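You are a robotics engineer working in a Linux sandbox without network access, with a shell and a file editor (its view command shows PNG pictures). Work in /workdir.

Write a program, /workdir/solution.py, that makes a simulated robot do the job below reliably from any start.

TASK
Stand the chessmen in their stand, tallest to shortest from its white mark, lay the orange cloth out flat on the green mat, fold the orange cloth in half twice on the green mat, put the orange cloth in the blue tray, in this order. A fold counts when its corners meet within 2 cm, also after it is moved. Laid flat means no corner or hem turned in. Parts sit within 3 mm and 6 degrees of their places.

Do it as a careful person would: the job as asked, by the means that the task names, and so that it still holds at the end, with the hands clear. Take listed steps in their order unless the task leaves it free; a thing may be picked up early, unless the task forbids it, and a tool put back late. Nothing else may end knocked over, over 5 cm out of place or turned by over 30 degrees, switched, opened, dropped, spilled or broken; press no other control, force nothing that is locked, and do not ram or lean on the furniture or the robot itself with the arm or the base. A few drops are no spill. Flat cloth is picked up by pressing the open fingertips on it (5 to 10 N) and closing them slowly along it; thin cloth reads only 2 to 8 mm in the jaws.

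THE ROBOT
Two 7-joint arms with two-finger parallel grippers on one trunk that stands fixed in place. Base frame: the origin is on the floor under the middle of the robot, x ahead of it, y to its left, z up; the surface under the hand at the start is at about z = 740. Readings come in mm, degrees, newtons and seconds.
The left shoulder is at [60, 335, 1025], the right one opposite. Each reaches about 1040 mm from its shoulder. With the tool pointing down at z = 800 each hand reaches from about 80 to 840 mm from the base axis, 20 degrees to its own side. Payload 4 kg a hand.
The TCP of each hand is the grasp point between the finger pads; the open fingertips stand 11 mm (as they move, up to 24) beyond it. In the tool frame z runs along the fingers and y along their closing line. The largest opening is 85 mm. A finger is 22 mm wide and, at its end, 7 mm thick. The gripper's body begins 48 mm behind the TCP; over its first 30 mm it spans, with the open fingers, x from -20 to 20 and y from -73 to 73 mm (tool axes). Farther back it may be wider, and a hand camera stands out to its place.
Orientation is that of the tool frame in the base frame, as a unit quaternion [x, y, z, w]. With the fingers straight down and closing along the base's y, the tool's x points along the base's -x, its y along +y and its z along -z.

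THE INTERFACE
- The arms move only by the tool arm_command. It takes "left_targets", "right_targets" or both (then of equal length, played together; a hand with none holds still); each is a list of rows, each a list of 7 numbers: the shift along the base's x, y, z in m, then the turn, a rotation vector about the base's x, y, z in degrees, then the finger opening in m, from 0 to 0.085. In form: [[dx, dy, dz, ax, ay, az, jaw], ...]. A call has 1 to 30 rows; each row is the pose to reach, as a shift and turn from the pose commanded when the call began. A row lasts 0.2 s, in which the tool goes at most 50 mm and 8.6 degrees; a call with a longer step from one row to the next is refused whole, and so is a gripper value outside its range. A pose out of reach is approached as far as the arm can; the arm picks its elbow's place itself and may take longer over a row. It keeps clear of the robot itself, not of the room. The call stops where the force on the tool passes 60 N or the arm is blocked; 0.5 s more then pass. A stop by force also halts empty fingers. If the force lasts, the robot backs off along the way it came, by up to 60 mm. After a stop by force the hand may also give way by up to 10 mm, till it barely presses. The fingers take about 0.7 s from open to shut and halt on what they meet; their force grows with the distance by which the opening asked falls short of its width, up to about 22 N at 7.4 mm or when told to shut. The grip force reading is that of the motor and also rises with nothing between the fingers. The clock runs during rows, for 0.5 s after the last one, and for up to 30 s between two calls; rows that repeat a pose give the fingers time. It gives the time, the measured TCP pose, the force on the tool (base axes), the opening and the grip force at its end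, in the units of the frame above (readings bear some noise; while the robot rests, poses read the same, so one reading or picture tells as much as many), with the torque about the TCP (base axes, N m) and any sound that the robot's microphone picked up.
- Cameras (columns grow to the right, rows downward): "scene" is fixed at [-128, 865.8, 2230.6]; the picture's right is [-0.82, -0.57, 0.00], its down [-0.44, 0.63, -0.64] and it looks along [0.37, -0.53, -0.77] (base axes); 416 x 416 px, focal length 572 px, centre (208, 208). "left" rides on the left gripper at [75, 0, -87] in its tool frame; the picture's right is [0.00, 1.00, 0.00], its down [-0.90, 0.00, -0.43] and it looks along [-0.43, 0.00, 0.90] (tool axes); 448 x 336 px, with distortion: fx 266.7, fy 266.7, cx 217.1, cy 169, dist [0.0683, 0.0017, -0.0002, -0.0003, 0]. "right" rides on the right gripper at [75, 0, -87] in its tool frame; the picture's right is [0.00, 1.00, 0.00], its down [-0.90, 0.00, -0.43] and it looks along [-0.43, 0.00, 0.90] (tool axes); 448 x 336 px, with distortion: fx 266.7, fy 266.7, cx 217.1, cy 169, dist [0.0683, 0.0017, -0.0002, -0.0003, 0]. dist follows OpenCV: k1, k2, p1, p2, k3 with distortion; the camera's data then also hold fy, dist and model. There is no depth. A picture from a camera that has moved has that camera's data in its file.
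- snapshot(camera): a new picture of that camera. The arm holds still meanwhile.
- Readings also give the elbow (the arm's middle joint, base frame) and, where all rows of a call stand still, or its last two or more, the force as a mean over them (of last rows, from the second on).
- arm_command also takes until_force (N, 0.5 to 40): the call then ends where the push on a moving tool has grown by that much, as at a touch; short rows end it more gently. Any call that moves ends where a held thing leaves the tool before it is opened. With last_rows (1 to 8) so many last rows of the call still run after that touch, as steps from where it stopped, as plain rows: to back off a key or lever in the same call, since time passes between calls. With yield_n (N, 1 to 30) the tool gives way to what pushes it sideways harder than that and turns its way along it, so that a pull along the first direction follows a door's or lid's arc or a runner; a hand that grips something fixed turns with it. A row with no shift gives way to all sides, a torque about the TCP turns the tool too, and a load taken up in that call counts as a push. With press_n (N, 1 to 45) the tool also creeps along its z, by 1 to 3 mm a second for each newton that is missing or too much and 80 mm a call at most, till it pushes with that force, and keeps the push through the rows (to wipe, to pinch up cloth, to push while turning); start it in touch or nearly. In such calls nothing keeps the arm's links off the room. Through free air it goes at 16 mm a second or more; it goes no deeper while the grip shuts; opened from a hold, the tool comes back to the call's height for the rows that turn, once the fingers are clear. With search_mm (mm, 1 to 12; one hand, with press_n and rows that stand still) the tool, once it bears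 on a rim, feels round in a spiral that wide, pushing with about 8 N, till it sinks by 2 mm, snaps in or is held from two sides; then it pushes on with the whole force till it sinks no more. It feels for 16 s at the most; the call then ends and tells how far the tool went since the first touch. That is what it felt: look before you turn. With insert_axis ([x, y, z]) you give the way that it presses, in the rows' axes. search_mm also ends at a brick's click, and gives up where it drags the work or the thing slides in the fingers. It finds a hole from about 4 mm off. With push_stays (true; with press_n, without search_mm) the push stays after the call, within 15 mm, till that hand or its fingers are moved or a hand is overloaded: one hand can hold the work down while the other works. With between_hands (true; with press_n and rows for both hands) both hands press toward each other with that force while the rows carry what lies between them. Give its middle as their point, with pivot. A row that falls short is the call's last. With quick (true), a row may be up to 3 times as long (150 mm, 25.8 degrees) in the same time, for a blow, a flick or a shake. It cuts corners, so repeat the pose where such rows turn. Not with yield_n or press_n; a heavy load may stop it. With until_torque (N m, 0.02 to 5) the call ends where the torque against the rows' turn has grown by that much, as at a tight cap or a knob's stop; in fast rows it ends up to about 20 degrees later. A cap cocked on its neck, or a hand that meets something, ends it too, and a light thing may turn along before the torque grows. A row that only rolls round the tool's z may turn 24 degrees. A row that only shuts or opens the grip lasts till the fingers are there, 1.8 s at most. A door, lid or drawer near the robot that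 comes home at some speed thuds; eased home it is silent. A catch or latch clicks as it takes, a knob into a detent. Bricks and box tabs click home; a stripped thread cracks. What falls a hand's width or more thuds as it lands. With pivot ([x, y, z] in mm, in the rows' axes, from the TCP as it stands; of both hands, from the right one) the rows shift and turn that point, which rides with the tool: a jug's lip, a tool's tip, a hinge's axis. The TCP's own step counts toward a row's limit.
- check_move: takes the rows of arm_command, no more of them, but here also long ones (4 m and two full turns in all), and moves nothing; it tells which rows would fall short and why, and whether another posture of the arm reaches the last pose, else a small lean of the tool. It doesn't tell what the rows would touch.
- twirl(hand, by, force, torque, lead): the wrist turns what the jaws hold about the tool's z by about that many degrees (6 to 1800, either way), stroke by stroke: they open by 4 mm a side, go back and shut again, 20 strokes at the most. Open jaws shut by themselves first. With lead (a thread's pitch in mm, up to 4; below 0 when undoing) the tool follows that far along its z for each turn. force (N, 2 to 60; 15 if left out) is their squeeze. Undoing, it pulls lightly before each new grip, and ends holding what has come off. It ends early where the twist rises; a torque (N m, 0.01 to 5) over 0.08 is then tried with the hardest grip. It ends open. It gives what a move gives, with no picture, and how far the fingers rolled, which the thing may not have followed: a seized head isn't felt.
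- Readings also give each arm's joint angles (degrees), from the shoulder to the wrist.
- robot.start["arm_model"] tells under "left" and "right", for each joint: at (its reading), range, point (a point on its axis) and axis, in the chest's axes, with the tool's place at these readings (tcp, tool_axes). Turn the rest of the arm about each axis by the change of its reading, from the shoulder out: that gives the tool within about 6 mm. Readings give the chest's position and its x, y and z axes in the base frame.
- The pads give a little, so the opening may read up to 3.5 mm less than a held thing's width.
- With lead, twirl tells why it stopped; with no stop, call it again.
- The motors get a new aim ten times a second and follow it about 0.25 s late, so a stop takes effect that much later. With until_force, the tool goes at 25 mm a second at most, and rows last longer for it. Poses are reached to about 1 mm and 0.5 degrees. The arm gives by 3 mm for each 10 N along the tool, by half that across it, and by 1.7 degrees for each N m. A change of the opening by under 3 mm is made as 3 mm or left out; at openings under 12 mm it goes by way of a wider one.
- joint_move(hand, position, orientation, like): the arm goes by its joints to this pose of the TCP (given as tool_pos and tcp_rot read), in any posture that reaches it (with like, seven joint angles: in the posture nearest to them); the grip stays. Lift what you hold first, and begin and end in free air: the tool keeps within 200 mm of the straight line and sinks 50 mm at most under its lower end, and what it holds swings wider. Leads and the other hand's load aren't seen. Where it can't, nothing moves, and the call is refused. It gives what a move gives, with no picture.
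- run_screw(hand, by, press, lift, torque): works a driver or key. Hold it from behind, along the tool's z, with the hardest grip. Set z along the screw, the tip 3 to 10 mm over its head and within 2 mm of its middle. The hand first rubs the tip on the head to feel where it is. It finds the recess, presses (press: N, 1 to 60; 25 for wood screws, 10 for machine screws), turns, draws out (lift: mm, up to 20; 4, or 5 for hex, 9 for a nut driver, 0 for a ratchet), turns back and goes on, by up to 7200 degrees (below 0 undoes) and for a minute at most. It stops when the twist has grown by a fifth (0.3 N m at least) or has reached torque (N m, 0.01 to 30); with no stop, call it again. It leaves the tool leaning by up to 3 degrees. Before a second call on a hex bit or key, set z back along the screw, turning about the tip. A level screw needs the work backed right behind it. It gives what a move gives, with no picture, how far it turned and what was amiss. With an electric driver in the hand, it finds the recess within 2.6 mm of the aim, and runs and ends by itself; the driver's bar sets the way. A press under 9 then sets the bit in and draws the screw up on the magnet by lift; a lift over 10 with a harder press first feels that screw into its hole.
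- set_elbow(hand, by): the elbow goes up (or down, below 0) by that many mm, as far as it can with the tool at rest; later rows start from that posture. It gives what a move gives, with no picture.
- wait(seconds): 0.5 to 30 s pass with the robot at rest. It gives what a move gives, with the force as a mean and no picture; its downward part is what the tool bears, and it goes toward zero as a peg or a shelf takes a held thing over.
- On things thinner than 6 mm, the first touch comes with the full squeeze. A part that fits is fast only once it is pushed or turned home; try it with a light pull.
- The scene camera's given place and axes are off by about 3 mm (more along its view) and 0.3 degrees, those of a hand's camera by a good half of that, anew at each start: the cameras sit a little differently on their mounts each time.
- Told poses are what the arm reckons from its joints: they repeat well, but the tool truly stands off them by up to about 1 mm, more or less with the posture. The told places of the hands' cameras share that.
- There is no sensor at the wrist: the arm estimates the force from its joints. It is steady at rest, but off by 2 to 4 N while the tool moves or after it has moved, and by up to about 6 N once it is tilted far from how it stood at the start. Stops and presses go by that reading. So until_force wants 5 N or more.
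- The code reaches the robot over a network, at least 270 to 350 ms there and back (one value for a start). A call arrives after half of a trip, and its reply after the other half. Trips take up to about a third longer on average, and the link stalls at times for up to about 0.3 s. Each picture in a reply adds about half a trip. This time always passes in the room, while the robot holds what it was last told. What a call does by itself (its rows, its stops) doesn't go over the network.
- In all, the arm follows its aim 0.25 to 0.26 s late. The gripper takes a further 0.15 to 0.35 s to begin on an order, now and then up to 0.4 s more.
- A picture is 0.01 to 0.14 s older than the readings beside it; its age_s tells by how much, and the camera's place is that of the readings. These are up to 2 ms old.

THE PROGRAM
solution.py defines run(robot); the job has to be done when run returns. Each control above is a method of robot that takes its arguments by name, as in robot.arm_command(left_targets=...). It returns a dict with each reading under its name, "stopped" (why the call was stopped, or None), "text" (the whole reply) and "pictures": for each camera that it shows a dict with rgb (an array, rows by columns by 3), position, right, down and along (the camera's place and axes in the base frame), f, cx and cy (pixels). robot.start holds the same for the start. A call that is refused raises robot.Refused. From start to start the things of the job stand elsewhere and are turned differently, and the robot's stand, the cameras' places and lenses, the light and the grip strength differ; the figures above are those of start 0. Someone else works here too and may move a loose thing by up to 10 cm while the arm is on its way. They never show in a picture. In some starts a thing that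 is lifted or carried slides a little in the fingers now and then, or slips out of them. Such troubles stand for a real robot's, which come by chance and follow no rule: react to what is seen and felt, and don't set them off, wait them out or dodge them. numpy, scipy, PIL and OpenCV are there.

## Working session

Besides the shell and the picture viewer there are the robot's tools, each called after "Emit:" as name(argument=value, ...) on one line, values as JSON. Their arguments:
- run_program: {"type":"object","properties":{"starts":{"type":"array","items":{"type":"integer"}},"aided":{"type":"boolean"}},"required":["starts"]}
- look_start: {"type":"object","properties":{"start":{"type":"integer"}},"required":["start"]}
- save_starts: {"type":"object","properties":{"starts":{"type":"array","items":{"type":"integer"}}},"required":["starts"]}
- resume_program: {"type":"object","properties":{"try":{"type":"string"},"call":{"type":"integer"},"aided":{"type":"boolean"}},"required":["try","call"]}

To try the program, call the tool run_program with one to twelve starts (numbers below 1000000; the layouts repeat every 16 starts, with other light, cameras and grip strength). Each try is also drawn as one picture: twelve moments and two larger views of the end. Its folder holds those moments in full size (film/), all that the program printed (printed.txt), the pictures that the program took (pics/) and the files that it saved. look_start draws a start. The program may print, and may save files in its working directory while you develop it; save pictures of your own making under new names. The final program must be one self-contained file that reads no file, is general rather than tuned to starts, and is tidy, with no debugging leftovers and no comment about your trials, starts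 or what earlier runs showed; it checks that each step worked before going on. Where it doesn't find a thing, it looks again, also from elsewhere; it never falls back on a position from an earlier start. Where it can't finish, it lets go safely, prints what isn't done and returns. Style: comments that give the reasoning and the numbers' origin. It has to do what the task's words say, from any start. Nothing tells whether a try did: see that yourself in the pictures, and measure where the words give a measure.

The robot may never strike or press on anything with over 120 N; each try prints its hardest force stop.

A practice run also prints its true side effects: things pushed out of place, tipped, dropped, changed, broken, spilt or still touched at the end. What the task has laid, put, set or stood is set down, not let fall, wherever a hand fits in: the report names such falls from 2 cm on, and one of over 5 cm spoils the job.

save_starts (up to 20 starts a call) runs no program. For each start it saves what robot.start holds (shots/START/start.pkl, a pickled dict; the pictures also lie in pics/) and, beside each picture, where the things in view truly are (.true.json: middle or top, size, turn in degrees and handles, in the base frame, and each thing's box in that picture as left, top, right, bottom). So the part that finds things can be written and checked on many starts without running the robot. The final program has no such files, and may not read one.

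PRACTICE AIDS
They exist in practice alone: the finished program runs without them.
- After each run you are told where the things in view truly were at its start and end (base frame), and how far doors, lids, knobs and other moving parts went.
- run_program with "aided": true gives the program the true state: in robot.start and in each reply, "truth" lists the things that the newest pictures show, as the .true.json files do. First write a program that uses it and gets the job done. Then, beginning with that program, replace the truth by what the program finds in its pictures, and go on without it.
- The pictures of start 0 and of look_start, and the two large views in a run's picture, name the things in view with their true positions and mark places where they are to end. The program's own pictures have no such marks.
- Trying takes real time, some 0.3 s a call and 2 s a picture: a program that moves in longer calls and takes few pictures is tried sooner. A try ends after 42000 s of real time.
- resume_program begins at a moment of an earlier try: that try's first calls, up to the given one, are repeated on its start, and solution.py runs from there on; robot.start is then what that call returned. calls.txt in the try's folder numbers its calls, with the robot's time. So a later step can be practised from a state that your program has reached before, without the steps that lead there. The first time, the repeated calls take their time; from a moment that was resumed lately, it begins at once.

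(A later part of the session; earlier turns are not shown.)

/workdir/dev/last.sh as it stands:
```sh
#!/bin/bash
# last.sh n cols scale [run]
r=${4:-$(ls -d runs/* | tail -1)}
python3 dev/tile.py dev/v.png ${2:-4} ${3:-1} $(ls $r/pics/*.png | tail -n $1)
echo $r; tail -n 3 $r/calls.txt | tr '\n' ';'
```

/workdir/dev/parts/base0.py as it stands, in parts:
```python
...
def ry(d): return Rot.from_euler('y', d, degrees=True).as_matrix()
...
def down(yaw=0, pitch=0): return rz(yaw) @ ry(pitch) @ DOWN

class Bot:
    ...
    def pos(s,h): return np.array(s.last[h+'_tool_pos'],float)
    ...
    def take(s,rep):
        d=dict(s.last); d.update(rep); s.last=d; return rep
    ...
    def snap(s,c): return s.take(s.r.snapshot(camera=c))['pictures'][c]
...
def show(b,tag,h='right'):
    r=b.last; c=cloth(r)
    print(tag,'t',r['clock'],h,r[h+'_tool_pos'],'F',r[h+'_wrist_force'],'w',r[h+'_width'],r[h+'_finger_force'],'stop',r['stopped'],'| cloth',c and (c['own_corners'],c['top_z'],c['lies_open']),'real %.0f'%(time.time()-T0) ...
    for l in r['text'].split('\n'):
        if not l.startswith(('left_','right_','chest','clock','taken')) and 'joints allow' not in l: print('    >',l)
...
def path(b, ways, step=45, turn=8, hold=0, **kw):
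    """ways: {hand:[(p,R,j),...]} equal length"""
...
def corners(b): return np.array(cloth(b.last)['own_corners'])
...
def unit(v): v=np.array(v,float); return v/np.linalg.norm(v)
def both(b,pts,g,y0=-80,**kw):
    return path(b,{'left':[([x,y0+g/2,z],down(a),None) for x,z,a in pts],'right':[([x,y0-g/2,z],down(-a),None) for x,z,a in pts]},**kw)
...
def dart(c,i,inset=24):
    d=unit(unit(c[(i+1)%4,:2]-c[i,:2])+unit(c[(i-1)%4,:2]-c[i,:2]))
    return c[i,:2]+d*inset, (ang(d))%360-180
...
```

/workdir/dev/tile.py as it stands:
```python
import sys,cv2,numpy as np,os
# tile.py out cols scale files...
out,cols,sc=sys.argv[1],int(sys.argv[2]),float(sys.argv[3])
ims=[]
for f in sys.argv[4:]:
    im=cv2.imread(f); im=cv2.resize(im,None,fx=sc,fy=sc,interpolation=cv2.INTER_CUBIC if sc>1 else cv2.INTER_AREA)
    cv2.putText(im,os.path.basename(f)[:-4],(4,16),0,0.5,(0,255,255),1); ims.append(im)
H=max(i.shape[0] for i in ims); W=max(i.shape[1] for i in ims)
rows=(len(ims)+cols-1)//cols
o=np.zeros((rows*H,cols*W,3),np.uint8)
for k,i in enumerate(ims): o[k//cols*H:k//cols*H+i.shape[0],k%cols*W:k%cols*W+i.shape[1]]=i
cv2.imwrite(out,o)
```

Emit:
resume_program(try="007_start0", call=51, aided=true)

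```text
start 0: the program ran to its end; ended at 194 s after 36 calls; force stops 0; side effects: none; picture: runs/011_start0/film.png
truly, at the start (base frame, mm): walnut display stand middle [554.0, 265.0, 750.0], turned -87.0 degrees; brass king middle [433.0, 175.0, 780.0], turned -81.0 degrees; brass queen middle [381.0, 147.0, 775.0], turned 129.0 degrees; brass bishop middle [622.0, 198.0, 770.0], turned -60.0 degrees; brass rook middle [492.0, 254.0, 765.0], turned 3.0 degrees; brass pawn middle [489.0, 160.0, 761.0], turned -56.0 degrees; brass pawn middle [449.0, 334.0, 761.0], turned 17.0 degrees; orange cloth middle [748.0, -397.0, 759.0], its own corners [[668.0, -360.0, 741.0], [669.0, -449.0, 754.0], [839.0, -386.0, 751.0], [753.0, -307.0, 746.0]], 31% lying open; green mat top [512.0, -80.0, 744.0], turned 90.0 degrees; blue tray top [482.0, -406.0, 744.0], turned 93.0 degrees; blue tray middle [482.0, -406.0, 752.0], turned -87.0 degrees; chessmen leaflet middle [786.0, 220.0, 873.0], turned -90.0 degrees
truly, at the end (base frame, mm): walnut display stand middle [554.0, 265.0, 750.0], turned -87.0 degrees; brass king middle [433.0, 175.0, 780.0], turned -81.0 degrees; brass queen middle [381.0, 147.0, 775.0], turned 129.0 degrees; brass bishop middle [622.0, 198.0, 770.0], turned -60.0 degrees; brass rook middle [492.0, 254.0, 765.0], turned 3.0 degrees; brass pawn middle [489.0, 160.0, 761.0], turned -56.0 degrees; brass pawn middle [449.0, 334.0, 761.0], turned 17.0 degrees; orange cloth middle [501.0, -87.0, 753.0], its own corners [[380.0, 42.0, 749.0], [627.0, 43.0, 757.0], [616.0, -229.0, 747.0], [372.0, -212.0, 777.0]], 75% lying open; green mat top [512.0, -80.0, 744.0], turned 90.0 degrees; blue tray middle [482.0, -406.0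, 752.0], turned -87.0 degrees
-- 36 55 0 7 6 [ 380. -185.  761.]
   jaw 0.0 dt 8.8 z 769.4 F [1.2, -0.3, 7.4] w 2.8 7.9 None
lift t 122.6 right [407.5, -163.0, 797.7] F [0.7, -0.7, -0.8] w 2.4 7.6 stop None | cloth ([[410.0, 77.0, 747.0], [618.0, 63.0, 745.0], [639.0, -204.0, 755.0], [386.0, -180.0, 796.0]], 796.0, 0.75) real 39
-- 28 36 0 7 1 [ 381. -202.  762.]
   jaw 0.0 dt 6.4 z 769.6 F [0.3, 0.0, 6.5] w 1.6 6.1 None
lift t 137.1 right [401.8, -183.8, 797.9] F [-0.8, 0.3, -1.1] w 1.2 6.8 stop None | cloth ([[407.0, 74.0, 749.0], [626.0, 64.0, 749.0], [641.0, -204.0, 755.0], [378.0, -206.0, 761.0]], 780.0, 0.78) real 70
-- 28 36 0 3 3 [ 371. -205.  752.]
   jaw 0.0 dt 7.7 z 771.3 F [1.4, -0.9, 3.0] w 3.2 3.3 None
lift t 152.3 right [391.5, -186.3, 798.4] F [0.9, 0.3, -1.2] w 2.8 2.7 stop None | cloth ([[407.0, 75.0, 748.0], [628.0, 63.0, 749.0], [639.0, -207.0, 750.0], [378.0, -205.0, 766.0]], 788.0, 0.77) real 105
-- 20 50 90 7 5 [ 369. -208.  751.]
   jaw 0.0 dt 8.3 z 769.3 F [1.9, 1.4, 5.9] w 2.0 4.4 None
lift t 170.4 right [383.0, -196.0, 798.0] F [0.4, -0.9, -0.9] w 2.0 4.4 stop None | cloth ([[400.0, 70.0, 749.0], [615.0, 58.0, 765.0], [647.0, -208.0, 752.0], [392.0, -206.0, 790.0]], 790.0, 0.81) real 147
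-- 40 70 0 7 6 [ 379. -213.  767.]
   jaw 0.0 dt 9.0 z 769.9 F [2.2, 1.3, 5.9] w 4.0 4.9 None
lift t 190.4 right [407.7, -186.2, 797.1] F [1.7, -0.3, -0.9] w 2.8 2.3 stop None | cloth ([[379.0, 42.0, 748.0], [625.0, 47.0, 761.0], [616.0, -229.0, 746.0], [390.0, -180.0, 789.0]], 795.0, 0.73) real 199
```

```bash
cd /workdir && dev/last.sh 10 4 0.9
```

```text
runs/011_start0
85 190.4 s arm_command;86 190.8 s snapshot;87 193.8 s arm_command;
```

View /workdir/dev/v.png

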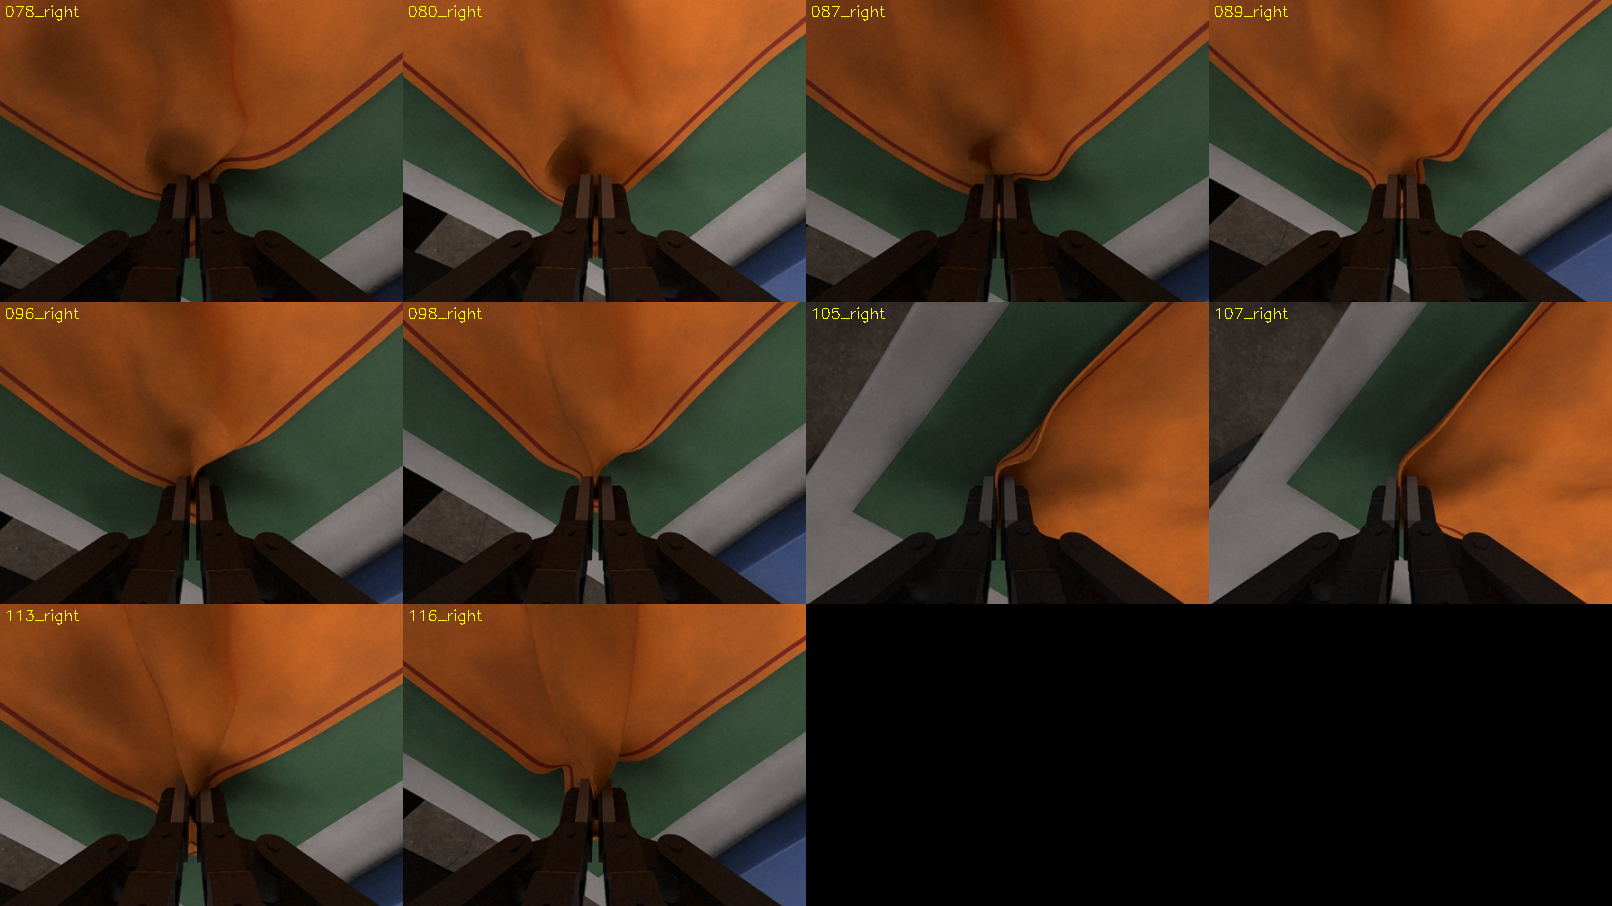

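```bash
cd /workdir && sed -i '/^def tipz/d' dev/parts/base0.py && cat >> dev/parts/base0.py <<'E'
def tipz(op): return 24-60+math.sqrt(60**2-(op/2-5)**2)
def pinch3(b,goals,z=744,op=50,press=7,n=5,approach=True):
    if approach: path(b,{h:[([p[0],p[1],z+70],down(y),op)] for h,(p,y) in goals.items()})
    path(b,{h:[([p[0],p[1],z+tipz(op)+1],down(y),op)] for h,(p,y) in goals.items()},step=20)
    t=b.last['clock']
    b.take(b.r.arm_command(**{h+'_targets':[[0,0,0,0,0,0,op/1000]]*3 for h in goals},press_n=press))
    for h in goals: print('   touch',b.pos(h)[2],b.last[h+'_wrist_force'])
    js=list(np.linspace(op,0,n+1)[1:])+[0,0]
    b.take(b.r.arm_command(**{h+'_targets':[[0,0,(tipz(j)-tipz(op))/1000,0,0,0,j/1000] for j in js] for h in goals}))
    for h in goals:
        b.jaw[h]=0; r=b.last; print('   closed dt %.1f'%(r['clock']-t),'z',r[h+'_tool_pos'][2],'F',r[h+'_wrist_force'],'w',r[h+'_width'],r[h+'_finger_force'],r['stopped'])
E
cat dev/parts/base0.py > solution.py; cat >> solution.py <<'E'
def run(robot):
    b=Bot(robot); h='right'
    b.snap('left')
    for inset,op,turn,press,n in [(32,50,0,7,5),(32,50,0,7,1),(32,50,0,4,10),(32,50,0,10,3)]:
        c=corners(b); p,y=dart(c,3,inset); y+=turn
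        print('--',inset,op,turn,press,n,c[3])
        pinch3(b,{h:(p,y)},op=op,press=press,n=n)
        path(b,{h:[([p[0],p[1],800],down(y),0)]},step=20); show(b,'lift'); b.snap(h)
        path(b,{h:[([p[0],p[1],772],down(y),0),(None,None,op),([p[0],p[1],820],down(y),op)]},step=20)
E
```

```text
(no output)
```

Emit:
resume_program(try="007_start0", call=51, aided=true)

```text
start 0: the program ran to its end; ended at 171 s after 29 calls; force stops 0; side effects: none; picture: runs/012_start0/film.png
truly, at the start (base frame, mm): walnut display stand middle [554.0, 265.0, 750.0], turned -87.0 degrees; brass king middle [433.0, 175.0, 780.0], turned -81.0 degrees; brass queen middle [381.0, 147.0, 775.0], turned 129.0 degrees; brass bishop middle [622.0, 198.0, 770.0], turned -60.0 degrees; brass rook middle [492.0, 254.0, 765.0], turned 3.0 degrees; brass pawn middle [489.0, 160.0, 761.0], turned -56.0 degrees; brass pawn middle [449.0, 334.0, 761.0], turned 17.0 degrees; orange cloth middle [748.0, -397.0, 759.0], its own corners [[668.0, -360.0, 741.0], [669.0, -449.0, 754.0], [839.0, -386.0, 751.0], [753.0, -307.0, 746.0]], 31% lying open; green mat top [512.0, -80.0, 744.0], turned 90.0 degrees; blue tray top [482.0, -406.0, 744.0], turned 93.0 degrees; blue tray middle [482.0, -406.0, 752.0], turned -87.0 degrees; chessmen leaflet middle [786.0, 220.0, 873.0], turned -90.0 degrees
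truly, at the end (base frame, mm): walnut display stand middle [554.0, 265.0, 750.0], turned -87.0 degrees; brass king middle [433.0, 175.0, 780.0], turned -81.0 degrees; brass queen middle [381.0, 147.0, 775.0], turned 129.0 degrees; brass bishop middle [622.0, 198.0, 770.0], turned -60.0 degrees; brass rook middle [492.0, 254.0, 765.0], turned 3.0 degrees; brass pawn middle [489.0, 160.0, 761.0], turned -56.0 degrees; brass pawn middle [449.0, 334.0, 761.0], turned 17.0 degrees; orange cloth middle [512.0, -68.0, 752.0], its own corners [[404.0, 72.0, 749.0], [623.0, 63.0, 753.0], [637.0, -210.0, 747.0], [361.0, -191.0, 759.0]], 79% lying open; green mat top [512.0, -80.0, 744.0], turned 90.0 degrees; blue tray middle [482.0, -406.0, 752.0], turned -87.0 degrees
-- 32 50 0 7 5 [ 380. -185.  761.]
   touch 766.2 [-0.1, -0.8, 7.6]
   closed dt 9.2 z 769.6 F [0.5, -0.2, 7.0] w 2.8 5.2 None
lift t 122.4 right [404.3, -165.3, 797.0] F [-0.2, 0.0, -1.0] w 2.8 4.7 stop None | cloth ([[410.0, 77.0, 747.0], [622.0, 64.0, 745.0], [639.0, -204.0, 754.0], [390.0, -191.0, 791.0]], 791.0, 0.74) real 36
-- 32 50 0 7 1 [ 375. -194.  757.]
   touch 766.3 [0.5, -1.1, 6.8]
   closed dt 3.7 z 769.7 F [1.1, 0.1, 6.0] w 3.6 2.6 None
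lift t 133.6 right [399.1, -173.9, 797.6] F [-0.5, 0.1, -1.1] w 2.4 22.0 stop None | cloth ([[404.0, 72.0, 747.0], [626.0, 64.0, 749.0], [639.0, -204.0, 755.0], [390.0, -196.0, 792.0]], 792.0, 0.76) real 62
-- 32 50 0 4 10 [ 372. -192.  759.]
   touch 766.9 [0.8, -1.4, 3.5]
   closed dt 11.5 z 770.4 F [0.8, -0.2, 0.1] w 2.4 21.7 None
lift t 152.2 right [396.2, -170.9, 799.5] F [1.0, 0.6, -1.5] w 2.4 22.2 stop None | cloth ([[405.0, 72.0, 749.0], [627.0, 64.0, 749.0], [641.0, -205.0, 754.0], [386.0, -194.0, 795.0]], 795.0, 0.76) real 106
-- 32 50 0 10 3 [ 368. -191.  760.]
   touch 766.2 [-0.8, -0.9, 9.4]
   closed dt 8.1 z 769.7 F [0.6, -0.1, 7.5] w 2.8 9.3 None
lift t 167.6 right [391.8, -171.6, 796.7] F [0.3, 0.3, -0.4] w 2.8 9.4 stop None | cloth ([[404.0, 72.0, 749.0], [625.0, 63.0, 752.0], [637.0, -210.0, 747.0], [382.0, -191.0, 797.0]], 797.0, 0.78) real 143
```

```bash
cd /workdir && sed -i 's/op=50,press=7,n=5,approach/op=50,press=7,n=1,approach/; s/js=list(np.linspace(op,0,n+1)\[1:\])+\[0,0\]/js=list(np.linspace(op,0,n+1)[1:])+[0,0,0,0]/' dev/parts/base0.py; cat dev/parts/base0.py > solution.py; cat >> solution.py <<'E'
def run(robot):
    b=Bot(robot)
    b.snap('left'); c=corners(b)
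    pinch3(b,{'left':dart(c,0,32),'right':dart(c,3,32)})
    path(b,{'left':[(b.pos('left')+[0,0,60],None,0)],'right':[(b.pos('right')+[0,0,60],None,0)]}); show(b,'l'); show(b,'l','left')
    both(b,[(480,950,110),(600,1040,100),(660,1020,100)],214,-90,hold=3); show(b,'up'); show(b,'up','left')
    both(b,[(640,990,100),(540,920,110),(430,805,130),(385,772,135)],214,-80,step=25); show(b,'laid')
    path(b,{'left':[(None,None,40)],'right':[(None,None,40)]},hold=1); show(b,'c')
    path(b,{'left':[(b.pos('left')+[0,0,100],None,40),([480,-60,1050],down(0),85)],'right':[(b.pos('right')+[0,0,100],None,40),([450,-350,1000],down(0),85)]}); show(b,'d')
    b.snap('left')
E
```

```text
(no output)
```

Emit:
resume_program(try="007_start0", call=51, aided=true)

```text
start 0: the program ran to its end; ended at 133 s after 11 calls; force stops 0; side effects: none; picture: runs/013_start0/film.png
truly, at the start (base frame, mm): walnut display stand middle [554.0, 265.0, 750.0], turned -87.0 degrees; brass king middle [433.0, 175.0, 780.0], turned -81.0 degrees; brass queen middle [381.0, 147.0, 775.0], turned 129.0 degrees; brass bishop middle [622.0, 198.0, 770.0], turned -60.0 degrees; brass rook middle [492.0, 254.0, 765.0], turned 3.0 degrees; brass pawn middle [489.0, 160.0, 761.0], turned -56.0 degrees; brass pawn middle [449.0, 334.0, 761.0], turned 17.0 degrees; orange cloth middle [748.0, -397.0, 759.0], its own corners [[668.0, -360.0, 741.0], [669.0, -449.0, 754.0], [839.0, -386.0, 751.0], [753.0, -307.0, 746.0]], 31% lying open; green mat top [512.0, -80.0, 744.0], turned 90.0 degrees; blue tray top [482.0, -406.0, 744.0], turned 93.0 degrees; blue tray middle [482.0, -406.0, 752.0], turned -87.0 degrees; chessmen leaflet middle [786.0, 220.0, 873.0], turned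 -90.0 degrees
truly, at the end (base frame, mm): walnut display stand middle [554.0, 265.0, 750.0], turned -87.0 degrees; brass king middle [433.0, 175.0, 780.0], turned -81.0 degrees; brass queen middle [381.0, 147.0, 775.0], turned 129.0 degrees; brass bishop middle [622.0, 198.0, 770.0], turned -60.0 degrees; brass rook middle [492.0, 254.0, 765.0], turned 3.0 degrees; brass pawn middle [489.0, 160.0, 761.0], turned -56.0 degrees; brass pawn middle [449.0, 334.0, 761.0], turned 17.0 degrees; orange cloth middle [497.0, -91.0, 748.0], its own corners [[366.0, 34.0, 763.0], [639.0, 48.0, 745.0], [631.0, -247.0, 748.0], [343.0, -212.0, 752.0]], 90% lying open; green mat top [512.0, -80.0, 744.0], turned 90.0 degrees; blue tray top [482.0, -406.0, 744.0], turned 93.0 degrees; blue tray middle [482.0, -406.0, 752.0], turned -87.0 degrees
   touch 766.2 [-1.1, 1.0, 7.4]
   touch 766.4 [-0.2, -0.7, 6.2]
   closed dt 4.1 z 769.5 F [0.7, -0.8, 8.3] w 3.6 10.1 None
   closed dt 4.1 z 769.6 F [0.0, 3.0, 6.1] w 2.8 9.4 None
l t 117.3 right [404.9, -163.3, 827.1] F [0.8, 4.6, -0.9] w 2.4 9.1 stop None | cloth ([[430.0, 62.0, 814.0], [615.0, 65.0, 745.0], [639.0, -206.0, 753.0], [386.0, -190.0, 822.0]], 822.0, 0.72) real 24
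l t 117.3 left [435.4, 55.7, 824.5] F [-0.1, -3.5, -1.1] w 2.8 21.8 stop None | cloth ([[430.0, 62.0, 814.0], [615.0, 65.0, 745.0], [639.0, -206.0, 753.0], [386.0, -190.0, 822.0]], 822.0, 0.72) real 24
up t 120.6 right [659.6, -195.1, 1019.3] F [-2.0, 5.1, 1.4] w 2.4 9.1 stop None | cloth ([[648.0, 23.0, 1013.0], [631.0, 13.0, 787.0], [688.0, -222.0, 745.0], [664.0, -227.0, 1014.0]], 1014.0, 0.15) real 37
    > left hand out of reach, approached as far as the arm can: row 10 (row 10: joint 4 at its end (1 is at the shoulder); short by 11.0 mm and 0.0 degrees)
up t 120.6 left [650.2, 15.2, 1022.7] F [1.6, -5.1, -1.9] w 2.8 21.9 stop None | cloth ([[648.0, 23.0, 1013.0], [631.0, 13.0, 787.0], [688.0, -222.0, 745.0], [664.0, -227.0, 1014.0]], 1014.0, 0.15) real 37
    > left hand out of reach, approached as far as the arm can: row 10 (row 10: joint 4 at its end (1 is at the shoulder); short by 11.0 mm and 0.0 degrees)
laid t 125.1 right [385.0, -190.5, 772.7] F [1.2, 3.5, 0.6] w 2.4 9.0 stop None | cloth ([[380.0, 36.0, 763.0], [639.0, 48.0, 745.0], [631.0, -247.0, 746.0], [369.0, -217.0, 770.0]], 770.0, 0.86) real 55
c t 127.0 right [385.7, -191.2, 772.4] F [1.2, 0.9, -0.1] w 40.4 0.1 stop None | cloth ([[366.0, 34.0, 763.0], [639.0, 48.0, 745.0], [631.0, -247.0, 748.0], [343.0, -211.0, 753.0]], 765.0, 0.9) real 62
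d t 131.8 right [450.3, -349.5, 1000.8] F [0.4, 0.4, 0.2] w 84.8 0.0 stop None | cloth ([[366.0, 34.0, 763.0], [639.0, 48.0, 745.0], [631.0, -247.0, 748.0], [343.0, -212.0, 752.0]], 765.0, 0.9) real 66
```

```bash
cd /workdir && dev/last.sh 1 1 1.5
```

```text
runs/013_start0
60 127.0 s arm_command;61 131.8 s arm_command;62 132.2 s snapshot;
```

View /workdir/dev/v.png

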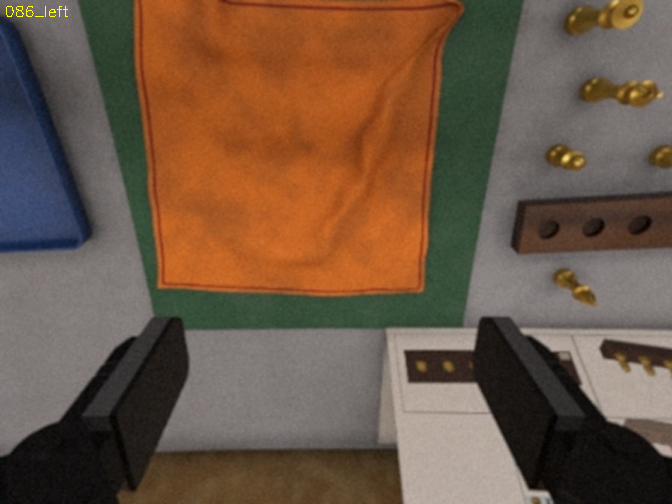

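```bash
cd /workdir && cat >> dev/parts/base0.py <<'E'
def spread(b,goals,z=744,op=20,press=4):
    # goals: hand:(p,yaw,delta)
    path(b,{h:[([p[0],p[1],z+70],down(y),op)] for h,(p,y,d) in goals.items()})
    path(b,{h:[([p[0],p[1],z+tipz(op)+1],down(y),op)] for h,(p,y,d) in goals.items()},step=20)
    fr=[0,0,0,.2,.4,.6,.8,1,1]
    b.take(b.r.arm_command(**{h+'_targets':[[d[0]*f/1000,d[1]*f/1000,0,0,0,0,op/1000] for f in fr] for h,(p,y,d) in goals.items()},press_n=press))
    for h in goals: show(b,'spread',h)
    path(b,{h:[(b.pos(h)+[0,0,60],None,op)] for h in goals}); show(b,'up')
def park(b):
    path(b,{'left':[([430,-70,1070],down(0),85)],'right':[([450,-380,1000],down(0),85)]}); b.snap('left'); show(b,'park')
E
cat dev/parts/base0.py > solution.py; cat >> solution.py <<'E'
def run(robot):
    b=Bot(robot)
    b.snap('left'); c=corners(b)
    p0,y0=dart(c,0,35); p2,y2=dart(c,2,35)
    path(b,{'left':[([p0[0],p0[1],900],down(y0),20)]})
    spread(b,{'left':(p0,y0,np.array([-22,26])),'right':(p2,y2,np.array([3,3]))})
    park(b); c=corners(b)
    p0,y0=dart(c,1,35); p2,y2=dart(c,2,35)
    path(b,{'left':[([p0[0],p0[1],900],down(y0),20)]})
    spread(b,{'left':(p0,y0,np.array([25,15])),'right':(p2,y2,np.array([25,15]))})
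    park(b)
E
```

```text
(no output)
```

Emit:
resume_program(try="013_start0", call=62, aided=true)

```text
start 0: the program ran to its end; ended at 164 s after 15 calls; force stops 0; side effects: none; picture: runs/014_start0/film.png
truly, at the start (base frame, mm): walnut display stand middle [554.0, 265.0, 750.0], turned -87.0 degrees; brass king middle [433.0, 175.0, 780.0], turned -81.0 degrees; brass queen middle [381.0, 147.0, 775.0], turned 129.0 degrees; brass bishop middle [622.0, 198.0, 770.0], turned -60.0 degrees; brass rook middle [492.0, 254.0, 765.0], turned 3.0 degrees; brass pawn middle [489.0, 160.0, 761.0], turned -56.0 degrees; brass pawn middle [449.0, 334.0, 761.0], turned 17.0 degrees; orange cloth middle [748.0, -397.0, 759.0], its own corners [[668.0, -360.0, 741.0], [669.0, -449.0, 754.0], [839.0, -386.0, 751.0], [753.0, -307.0, 746.0]], 31% lying open; green mat top [512.0, -80.0, 744.0], turned 90.0 degrees; blue tray top [482.0, -406.0, 744.0], turned 93.0 degrees; blue tray middle [482.0, -406.0, 752.0], turned -87.0 degrees; chessmen leaflet middle [786.0, 220.0, 873.0], turned -90.0 degrees
truly, at the end (base frame, mm): walnut display stand middle [554.0, 265.0, 750.0], turned -87.0 degrees; brass king middle [433.0, 175.0, 780.0], turned -81.0 degrees; brass queen middle [381.0, 147.0, 775.0], turned 129.0 degrees; brass bishop middle [622.0, 198.0, 770.0], turned -60.0 degrees; brass rook middle [492.0, 254.0, 765.0], turned 3.0 degrees; brass pawn middle [489.0, 160.0, 761.0], turned -56.0 degrees; brass pawn middle [449.0, 334.0, 761.0], turned 17.0 degrees; orange cloth middle [502.0, -75.0, 745.0], its own corners [[356.0, 73.0, 754.0], [650.0, 65.0, 745.0], [652.0, -224.0, 750.0], [357.0, -220.0, 751.0]],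 99% lying open; green mat top [512.0, -80.0, 744.0], turned 90.0 degrees; blue tray top [482.0, -406.0, 744.0], turned 93.0 degrees; blue tray middle [482.0, -406.0, 752.0], turned -87.0 degrees
spread t 143.6 left [370.4, 32.5, 769.4] F [2.7, -2.8, 3.9] w 19.6 0.1 stop None | cloth ([[346.0, 71.0, 762.0], [629.0, 52.0, 745.0], [634.0, -244.0, 746.0], [340.0, -214.0, 751.0]], 762.0, 0.95) real 78
spread t 143.6 right [610.2, -217.7, 769.7] F [-1.1, -1.8, 3.7] w 20.0 0.0 stop None | cloth ([[346.0, 71.0, 762.0], [629.0, 52.0, 745.0], [634.0, -244.0, 746.0], [340.0, -214.0, 751.0]], 762.0, 0.95) real 78
up t 144.9 right [610.8, -217.7, 828.3] F [0.8, -0.5, -0.9] w 20.0 0.1 stop None | cloth ([[345.0, 69.0, 760.0], [629.0, 52.0, 745.0], [628.0, -237.0, 749.0], [340.0, -213.0, 752.0]], 760.0, 0.94) real 81
park t 149.2 right [449.6, -379.0, 999.9] F [1.1, 0.7, -0.3] w 85.2 0.0 stop None | cloth ([[345.0, 69.0, 760.0], [629.0, 52.0, 745.0], [628.0, -237.0, 749.0], [340.0, -213.0, 752.0]], 760.0, 0.94) real 84
spread t 159.2 left [626.6, 40.6, 769.8] F [-1.6, -1.4, 4.8] w 20.4 0.0 stop None | cloth ([[356.0, 74.0, 753.0], [651.0, 65.0, 745.0], [652.0, -223.0, 750.0], [357.0, -220.0, 750.0]], 753.0, 0.99) real 97
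spread t 159.2 right [627.8, -196.6, 769.7] F [-2.6, -3.0, 5.2] w 20.0 0.1 stop None | cloth ([[356.0, 74.0, 753.0], [651.0, 65.0, 745.0], [652.0, -223.0, 750.0], [357.0, -220.0, 750.0]], 753.0, 0.99) real 97
up t 161.2 right [629.1, -195.6, 827.3] F [-0.3, -0.3, -0.1] w 20.0 0.0 stop None | cloth ([[356.0, 73.0, 754.0], [650.0, 65.0, 745.0], [652.0, -224.0, 750.0], [357.0, -220.0, 751.0]], 754.0, 0.99) real 100
park t 163.7 right [449.1, -379.6, 1000.5] F [1.1, 0.1, -0.9] w 85.2 0.1 stop None | cloth ([[356.0, 73.0, 754.0], [650.0, 65.0, 745.0], [652.0, -224.0, 750.0], [357.0, -220.0, 751.0]], 754.0, 0.99) real 103
```

```bash
cd /workdir && dev/last.sh 2 2 1.3
```

```text
runs/014_start0
75 161.2 s arm_command;76 163.7 s arm_command;77 164.0 s snapshot;
```

View /workdir/dev/v.png

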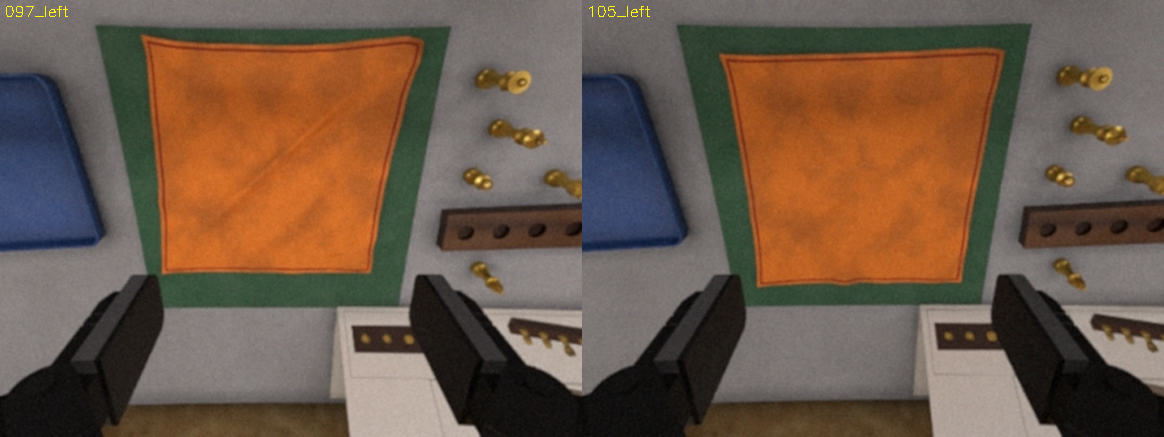

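```bash
cd /workdir && cat >> dev/parts/base0.py <<'E'
def fold1(b,ins=15,side=22,op=50,end=18,tilt=0,zend=774,back=0,rel=40,mode='x'):
    b.snap('left'); c=corners(b)
    G={};T={}
    for h,i,j,k,s in(('left',1,0,2,1),('right',2,3,1,-1)):
        u=unit(c[j,:2]-c[i,:2]); v=unit(c[k,:2]-c[i,:2])
        G[h]=(c[i,:2]+u*ins+v*side,{'x':90*s,'dart':45*s,'y':0}[mode]); T[h]=c[j,:2]-u*end+v*side
    path(b,{h:[([p[0],p[1],900],down(y),op)] for h,(p,y) in G.items()})
    pinch3(b,G,op=op); show(b,'p'); b.snap('left')
    ways={h:[] for h in G}
    for h,(p,y) in G.items():
        for f,z,t in((0.05,790,0),(0.4,885,0.3),(0.6,885,0.6),(0.93,795,1),(1,zend,1)):
            q=p+(T[h]-p)*f; Rt=ry(-tilt*t)
            tip=np.array([q[0],q[1],z-24]); R=Rt@down(y)
            ways[h].append((tip-R[:,2]*24+[0,0,11*math.sin(math.radians(tilt*t))],R,0))
    path(b,ways,step=25,hold=1); show(b,'over'); b.snap('left')
    path(b,{h:[(None,None,rel)] for h in G},hold=1); show(b,'open'); b.snap('left')
    path(b,{h:[(b.pos(h)+[-back,0,15],None,rel),(b.pos(h)+[-back,0,100],None,rel)] for h in G},step=20)
    park(b); c=corners(b); print('miss',c[1]-c[0],c[2]-c[3])
E
cat dev/parts/base0.py > solution.py; cat >> solution.py <<'E'
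def run(robot):
    b=Bot(robot); fold1(b)
E
```

```text
(no output)
```

Emit:
resume_program(try="014_start0", call=77, aided=true)

```text
start 0: the program ran to its end; ended at 190 s after 14 calls; force stops 0; side effects: none; picture: runs/015_start0/film.png
truly, at the start (base frame, mm): walnut display stand middle [554.0, 265.0, 750.0], turned -87.0 degrees; brass king middle [433.0, 175.0, 780.0], turned -81.0 degrees; brass queen middle [381.0, 147.0, 775.0], turned 129.0 degrees; brass bishop middle [622.0, 198.0, 770.0], turned -60.0 degrees; brass rook middle [492.0, 254.0, 765.0], turned 3.0 degrees; brass pawn middle [489.0, 160.0, 761.0], turned -56.0 degrees; brass pawn middle [449.0, 334.0, 761.0], turned 17.0 degrees; orange cloth middle [748.0, -397.0, 759.0], its own corners [[668.0, -360.0, 741.0], [669.0, -449.0, 754.0], [839.0, -386.0, 751.0], [753.0, -307.0, 746.0]], 31% lying open; green mat top [512.0, -80.0, 744.0], turned 90.0 degrees; blue tray top [482.0, -406.0, 744.0], turned 93.0 degrees; blue tray middle [482.0, -406.0, 752.0], turned -87.0 degrees; chessmen leaflet middle [786.0, 220.0, 873.0], turned -90.0 degrees
truly, at the end (base frame, mm): walnut display stand middle [554.0, 265.0, 750.0], turned -87.0 degrees; brass king middle [433.0, 175.0, 780.0], turned -81.0 degrees; brass queen middle [381.0, 147.0, 775.0], turned 129.0 degrees; brass bishop middle [622.0, 198.0, 770.0], turned -60.0 degrees; brass rook middle [492.0, 254.0, 765.0], turned 3.0 degrees; brass pawn middle [489.0, 160.0, 761.0], turned -56.0 degrees; brass pawn middle [449.0, 334.0, 761.0], turned 17.0 degrees; orange cloth middle [430.0, -73.0, 747.0], its own corners [[376.0, 75.0, 746.0], [357.0, 70.0, 762.0], [349.0, -216.0, 745.0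], [385.0, -219.0, 745.0]], 55% lying open; green mat top [512.0, -80.0, 744.0], turned 90.0 degrees; blue tray top [482.0, -406.0, 744.0], turned 93.0 degrees; blue tray middle [482.0, -406.0, 752.0], turned -87.0 degrees
   touch 765.7 [1.3, 0.0, 6.3]
   touch 766.2 [-1.0, -0.7, 7.3]
   closed dt 4.0 z 769.5 F [-2.0, -0.3, 7.7] w 2.4 21.4 None
   closed dt 4.0 z 769.9 F [-1.9, -0.1, 6.9] w 5.6 12.9 None
p t 175.3 right [636.7, -200.8, 769.9] F [-1.9, -0.1, 6.9] w 5.6 12.9 stop None | cloth ([[379.0, 74.0, 752.0], [635.0, 62.0, 745.0], [646.0, -222.0, 755.0], [381.0, -219.0, 750.0]], 763.0, 0.91) real 49
over t 180.3 right [375.2, -198.2, 770.4] F [1.8, -1.2, 3.8] w 4.8 21.9 stop None | cloth ([[376.0, 75.0, 745.0], [376.0, 70.0, 747.0], [384.0, -219.0, 756.0], [378.0, -219.0, 745.0]], 764.0, 0.47) real 69
open t 183.1 right [374.3, -199.0, 769.7] F [0.6, -0.1, 0.7] w 40.0 0.0 stop None | cloth ([[376.0, 75.0, 746.0], [360.0, 71.0, 764.0], [359.0, -219.0, 753.0], [392.0, -220.0, 745.0]], 764.0, 0.53) real 83
park t 189.3 right [450.5, -380.0, 999.8] F [0.1, 0.7, -0.7] w 85.2 0.1 stop None | cloth ([[376.0, 75.0, 746.0], [357.0, 70.0, 762.0], [349.0, -216.0, 745.0], [385.0, -219.0, 745.0]], 762.0, 0.55) real 92
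miss [-19.  -5.  16.] [-36.   3.   0.]
```

```bash
cd /workdir && dev/last.sh 4 4 1
```

```text
runs/015_start0
89 185.9 s arm_command;90 189.3 s arm_command;91 189.6 s snapshot;
```

View /workdir/dev/v.png

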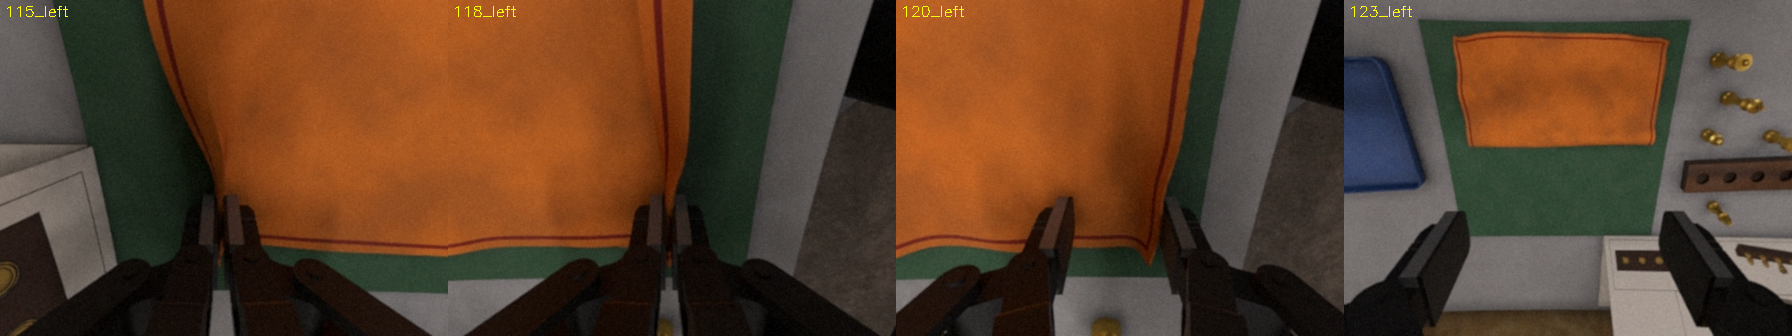

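```bash
cd /workdir && cat dev/parts/base0.py > solution.py; cat >> solution.py <<'E'
def run(robot):
    b=Bot(robot)
    b.snap('left'); c=corners(b)
    path(b,{'left':[([450,40,900],down(90),20)],'right':[([450,-190,900],down(-90),20)]})
    spread(b,{'left':(np.array([455,45]),90,np.array([19,0])),'right':(np.array([455,-190]),-90,np.array([30,0]))},press=3)
    park(b); c=corners(b); print('miss',c[1]-c[0],c[2]-c[3])
    path(b,{'left':[([450,40,900],down(90),20)],'right':[([450,-190,900],down(-90),20)]})
    spread(b,{'left':(c[1,:2]+[25,-22],90,np.array([-15,0])),'right':(c[2,:2]+[25,22],-90,np.array([-15,0]))},press=3)
    park(b); c=corners(b); print('miss',c[1]-c[0],c[2]-c[3])
E
```

```text
(no output)
```

Emit:
resume_program(try="015_start0", call=91, aided=true)

```text
start 0: the program ran to its end; ended at 221 s after 15 calls; force stops 0; side effects: none; picture: runs/016_start0/film.png
truly, at the start (base frame, mm): walnut display stand middle [554.0, 265.0, 750.0], turned -87.0 degrees; brass king middle [433.0, 175.0, 780.0], turned -81.0 degrees; brass queen middle [381.0, 147.0, 775.0], turned 129.0 degrees; brass bishop middle [622.0, 198.0, 770.0], turned -60.0 degrees; brass rook middle [492.0, 254.0, 765.0], turned 3.0 degrees; brass pawn middle [489.0, 160.0, 761.0], turned -56.0 degrees; brass pawn middle [449.0, 334.0, 761.0], turned 17.0 degrees; orange cloth middle [748.0, -397.0, 759.0], its own corners [[668.0, -360.0, 741.0], [669.0, -449.0, 754.0], [839.0, -386.0, 751.0], [753.0, -307.0, 746.0]], 31% lying open; green mat top [512.0, -80.0, 744.0], turned 90.0 degrees; blue tray top [482.0, -406.0, 744.0], turned 93.0 degrees; blue tray middle [482.0, -406.0, 752.0], turned -87.0 degrees; chessmen leaflet middle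 [786.0, 220.0, 873.0], turned -90.0 degrees
truly, at the end (base frame, mm): walnut display stand middle [554.0, 265.0, 750.0], turned -87.0 degrees; brass king middle [433.0, 175.0, 780.0], turned -81.0 degrees; brass queen middle [381.0, 147.0, 775.0], turned 129.0 degrees; brass bishop middle [622.0, 198.0, 770.0], turned -60.0 degrees; brass rook middle [492.0, 254.0, 765.0], turned 3.0 degrees; brass pawn middle [489.0, 160.0, 761.0], turned -56.0 degrees; brass pawn middle [449.0, 334.0, 761.0], turned 17.0 degrees; orange cloth middle [434.0, -74.0, 747.0], its own corners [[377.0, 75.0, 747.0], [354.0, 66.0, 759.0], [361.0, -225.0, 745.0], [384.0, -219.0, 746.0]], 54% lying open; green mat top [512.0, -80.0, 744.0], turned 90.0 degrees; blue tray top [482.0, -406.0, 744.0], turned 93.0 degrees; blue tray middle [482.0, -406.0, 752.0], turned -87.0 degrees
spread t 199.5 left [472.5, 43.5, 770.5] F [-1.0, -0.8, 3.6] w 20.0 0.8 stop None | cloth ([[377.0, 75.0, 749.0], [373.0, 66.0, 766.0], [375.0, -221.0, 745.0], [384.0, -219.0, 745.0]], 766.0, 0.5) real 82
spread t 199.5 right [484.8, -190.0, 770.6] F [-1.9, 0.4, 3.6] w 20.4 0.2 stop None | cloth ([[377.0, 75.0, 749.0], [373.0, 66.0, 766.0], [375.0, -221.0, 745.0], [384.0, -219.0, 745.0]], 766.0, 0.5) real 82
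up t 201.5 right [485.0, -189.7, 829.3] F [1.7, -0.1, 0.4] w 20.4 0.1 stop None | cloth ([[377.0, 75.0, 749.0], [373.0, 66.0, 766.0], [375.0, -221.0, 745.0], [384.0, -219.0, 745.0]], 766.0, 0.5) real 86
park t 205.0 right [449.6, -380.7, 1000.4] F [1.6, 0.6, -0.1] w 85.2 0.2 stop None | cloth ([[377.0, 75.0, 749.0], [373.0, 66.0, 766.0], [375.0, -221.0, 745.0], [384.0, -219.0, 745.0]], 766.0, 0.5) real 89
miss [-4. -9. 17.] [-9. -2.  0.]
spread t 215.3 left [384.4, 43.8, 770.5] F [2.4, -0.7, 2.7] w 20.4 0.1 stop None | cloth ([[377.0, 75.0, 745.0], [354.0, 66.0, 759.0], [362.0, -226.0, 745.0], [384.0, -219.0, 745.0]], 761.0, 0.54) real 109
spread t 215.3 right [385.3, -199.3, 770.8] F [3.3, -1.0, 2.6] w 20.4 1.0 stop None | cloth ([[377.0, 75.0, 745.0], [354.0, 66.0, 759.0], [362.0, -226.0, 745.0], [384.0, -219.0, 745.0]], 761.0, 0.54) real 109
up t 216.6 right [384.3, -199.6, 830.2] F [1.3, -0.1, 0.3] w 20.0 0.1 stop None | cloth ([[377.0, 75.0, 747.0], [354.0, 66.0, 759.0], [361.0, -225.0, 745.0], [384.0, -219.0, 746.0]], 761.0, 0.54) real 113
park t 220.6 right [449.9, -379.4, 999.6] F [1.0, 0.5, 0.2] w 84.8 0.1 stop None | cloth ([[377.0, 75.0, 747.0], [354.0, 66.0, 759.0], [361.0, -225.0, 745.0], [384.0, -219.0, 746.0]], 761.0, 0.54) real 116
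miss [-23.  -9.  12.] [-23.  -6.  -1.]
```

```bash
cd /workdir && cat runs/016_start0/calls.txt | tail -15 | tr '\n' ';'; cat >> dev/parts/base0.py <<'E'
def sweep(b,h,edge,u,yaw,op=55,out=10,tilt=2,z=744,press=7,n=4,share=1.0,base=None):
    """edge: point on the edge, u: unit inward."""
    u3=np.r_[u,0]; p=edge+u*(op/2-out)
    R=Rot.from_rotvec(np.cross(u3,[0,0,1])*tilt,degrees=True).as_matrix()@down(yaw)
    tip=np.r_[p,z]
    path(b,{h:[(tip-R[:,2]*tipz(op)+[0,0,70],R,op)]})
    path(b,{h:[(tip-R[:,2]*tipz(op)+[0,0,2.5],R,op)]},step=20)
    b.take(b.r.arm_command(**{h+'_targets':[[0,0,0,0,0,0,op/1000]]*3},press_n=press))
    print('   touch',b.pos(h),b.last[h+'_wrist_force'],b.last[h+'_wrist_torque']); b.snap(h)
    js=list(np.linspace(op,0,n+1)[1:])+[0,0,0,0]
    b.take(b.r.arm_command(**{h+'_targets':[list(u*(op-j)/2000*share)+[(tipz(j)-tipz(op))/1000,0,0,0,j/1000] for j in js]})); b.jaw[h]=0
    show(b,'closed',h); b.snap(h)
E
cat dev/parts/base0.py > solution.py; cat >> solution.py <<'E'
def run(robot):
    b=Bot(robot); h='right'
    b.snap('left'); c=corners(b)
    path(b,{'left':[([430,200,1070],down(0),85)]})
    e=np.array([450,-220.]); u=np.array([0,1.])
    sweep(b,h,e,u,0)
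    p=b.pos(h)[:2]; T=np.array([447,72-28.])
    path(b,{h:[(np.r_[p+(T-p)*f,z],down(0),0) for f,z in((0.05,790),(0.4,880))]},step=25); show(b,'mid'); b.snap(h)
    path(b,{h:[(np.r_[p+(T-p)*f,z],down(0),0) for f,z in((0.6,880),(0.93,800),(1,777))]},step=25); show(b,'over'); b.snap(h)
    path(b,{h:[(None,None,45)]},hold=1); show(b,'open'); b.snap(h)
    path(b,{h:[(b.pos(h)+[0,0,100],None,45),([400,-20,920],down(0),85)]}); b.snap(h); show(b,'end')
E
```

```text
92 190.2 s snapshot;93 193.9 s arm_command;94 195.3 s arm_command;95 196.8 s arm_command;96 199.5 s arm_command;97 201.5 s arm_command;98 205.0 s arm_command;99 205.5 s snapshot;100 208.9 s arm_command;101 211.1 s arm_command;102 212.6 s arm_command;103 215.3 s arm_command;104 216.6 s arm_command;105 220.6 s arm_command;106 220.9 s snapshot;
```

Emit:
resume_program(try="016_start0", call=99, aided=true)

```text
start 0: the program ran to its end; ended at 232 s after 16 calls; force stops 0; side effects: none; picture: runs/017_start0/film.png
truly, at the start (base frame, mm): walnut display stand middle [554.0, 265.0, 750.0], turned -87.0 degrees; brass king middle [433.0, 175.0, 780.0], turned -81.0 degrees; brass queen middle [381.0, 147.0, 775.0], turned 129.0 degrees; brass bishop middle [622.0, 198.0, 770.0], turned -60.0 degrees; brass rook middle [492.0, 254.0, 765.0], turned 3.0 degrees; brass pawn middle [489.0, 160.0, 761.0], turned -56.0 degrees; brass pawn middle [449.0, 334.0, 761.0], turned 17.0 degrees; orange cloth middle [748.0, -397.0, 759.0], its own corners [[668.0, -360.0, 741.0], [669.0, -449.0, 754.0], [839.0, -386.0, 751.0], [753.0, -307.0, 746.0]], 31% lying open; green mat top [512.0, -80.0, 744.0], turned 90.0 degrees; blue tray top [482.0, -406.0, 744.0], turned 93.0 degrees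; blue tray middle [482.0, -406.0, 752.0], turned -87.0 degrees; chessmen leaflet middle [786.0, 220.0, 873.0], turned -90.0 degrees
truly, at the end (base frame, mm): walnut display stand middle [554.0, 265.0, 750.0], turned -87.0 degrees; brass king middle [433.0, 175.0, 780.0], turned -81.0 degrees; brass queen middle [381.0, 147.0, 775.0], turned 129.0 degrees; brass bishop middle [622.0, 198.0, 770.0], turned -60.0 degrees; brass rook middle [492.0, 254.0, 765.0], turned 3.0 degrees; brass pawn middle [489.0, 160.0, 761.0], turned -56.0 degrees; brass pawn middle [449.0, 334.0, 761.0], turned 17.0 degrees; orange cloth middle [441.0, 4.0, 752.0], its own corners [[374.0, 72.0, 745.0], [366.0, 63.0, 761.0], [395.0, 99.0, 749.0], [404.0, 63.0, 769.0]], 26% lying open; green mat top [512.0, -80.0, 744.0], turned 90.0 degrees; blue tray top [482.0, -406.0, 744.0], turned 93.0 degrees; chessmen leaflet middle [786.0, 220.0, 873.0], turned -90.0 degrees; blue tray middle [482.0, -406.0, 752.0], turned -87.0 degrees
   touch [ 449.9 -203.1  764.9] [-0.5, -1.4, 6.2] [0.04, 0.11, 0.04]
closed t 218.5 right [450.7, -176.7, 769.8] F [1.8, -2.6, 6.0] w 3.2 21.6 stop None | cloth ([[375.0, 72.0, 749.0], [371.0, 62.0, 765.0], [405.0, -193.0, 777.0], [421.0, -193.0, 772.0]], 793.0, 0.44) real 49
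mid t 221.8 right [448.6, -86.9, 875.7] F [0.9, -0.1, 0.0] w 3.2 22.3 stop None | cloth ([[375.0, 72.0, 749.0], [372.0, 62.0, 766.0], [389.0, -76.0, 872.0], [406.0, -87.0, 876.0]], 882.0, 0.31) real 64
over t 225.1 right [446.6, 43.6, 777.5] F [0.2, -1.0, 2.2] w 3.2 21.8 stop None | cloth ([[375.0, 72.0, 749.0], [369.0, 62.0, 765.0], [387.0, 46.0, 761.0], [402.0, 49.0, 769.0]], 779.0, 0.25) real 78
open t 227.5 right [446.6, 43.4, 777.4] F [0.2, -0.2, 0.3] w 45.2 0.0 stop None | cloth ([[374.0, 72.0, 748.0], [368.0, 62.0, 764.0], [383.0, 55.0, 760.0], [401.0, 52.0, 770.0]], 782.0, 0.25) real 89
end t 231.1 right [399.8, -19.9, 920.4] F [1.6, 0.0, -0.6] w 85.2 0.1 stop None | cloth ([[374.0, 72.0, 745.0], [366.0, 63.0, 761.0], [395.0, 99.0, 749.0], [404.0, 63.0, 769.0]], 780.0, 0.26) real 97
```

```bash
cd /workdir && dev/last.sh 6 3 1
```

```text
runs/017_start0
113 227.8 s snapshot;114 231.1 s arm_command;115 231.5 s snapshot;
```

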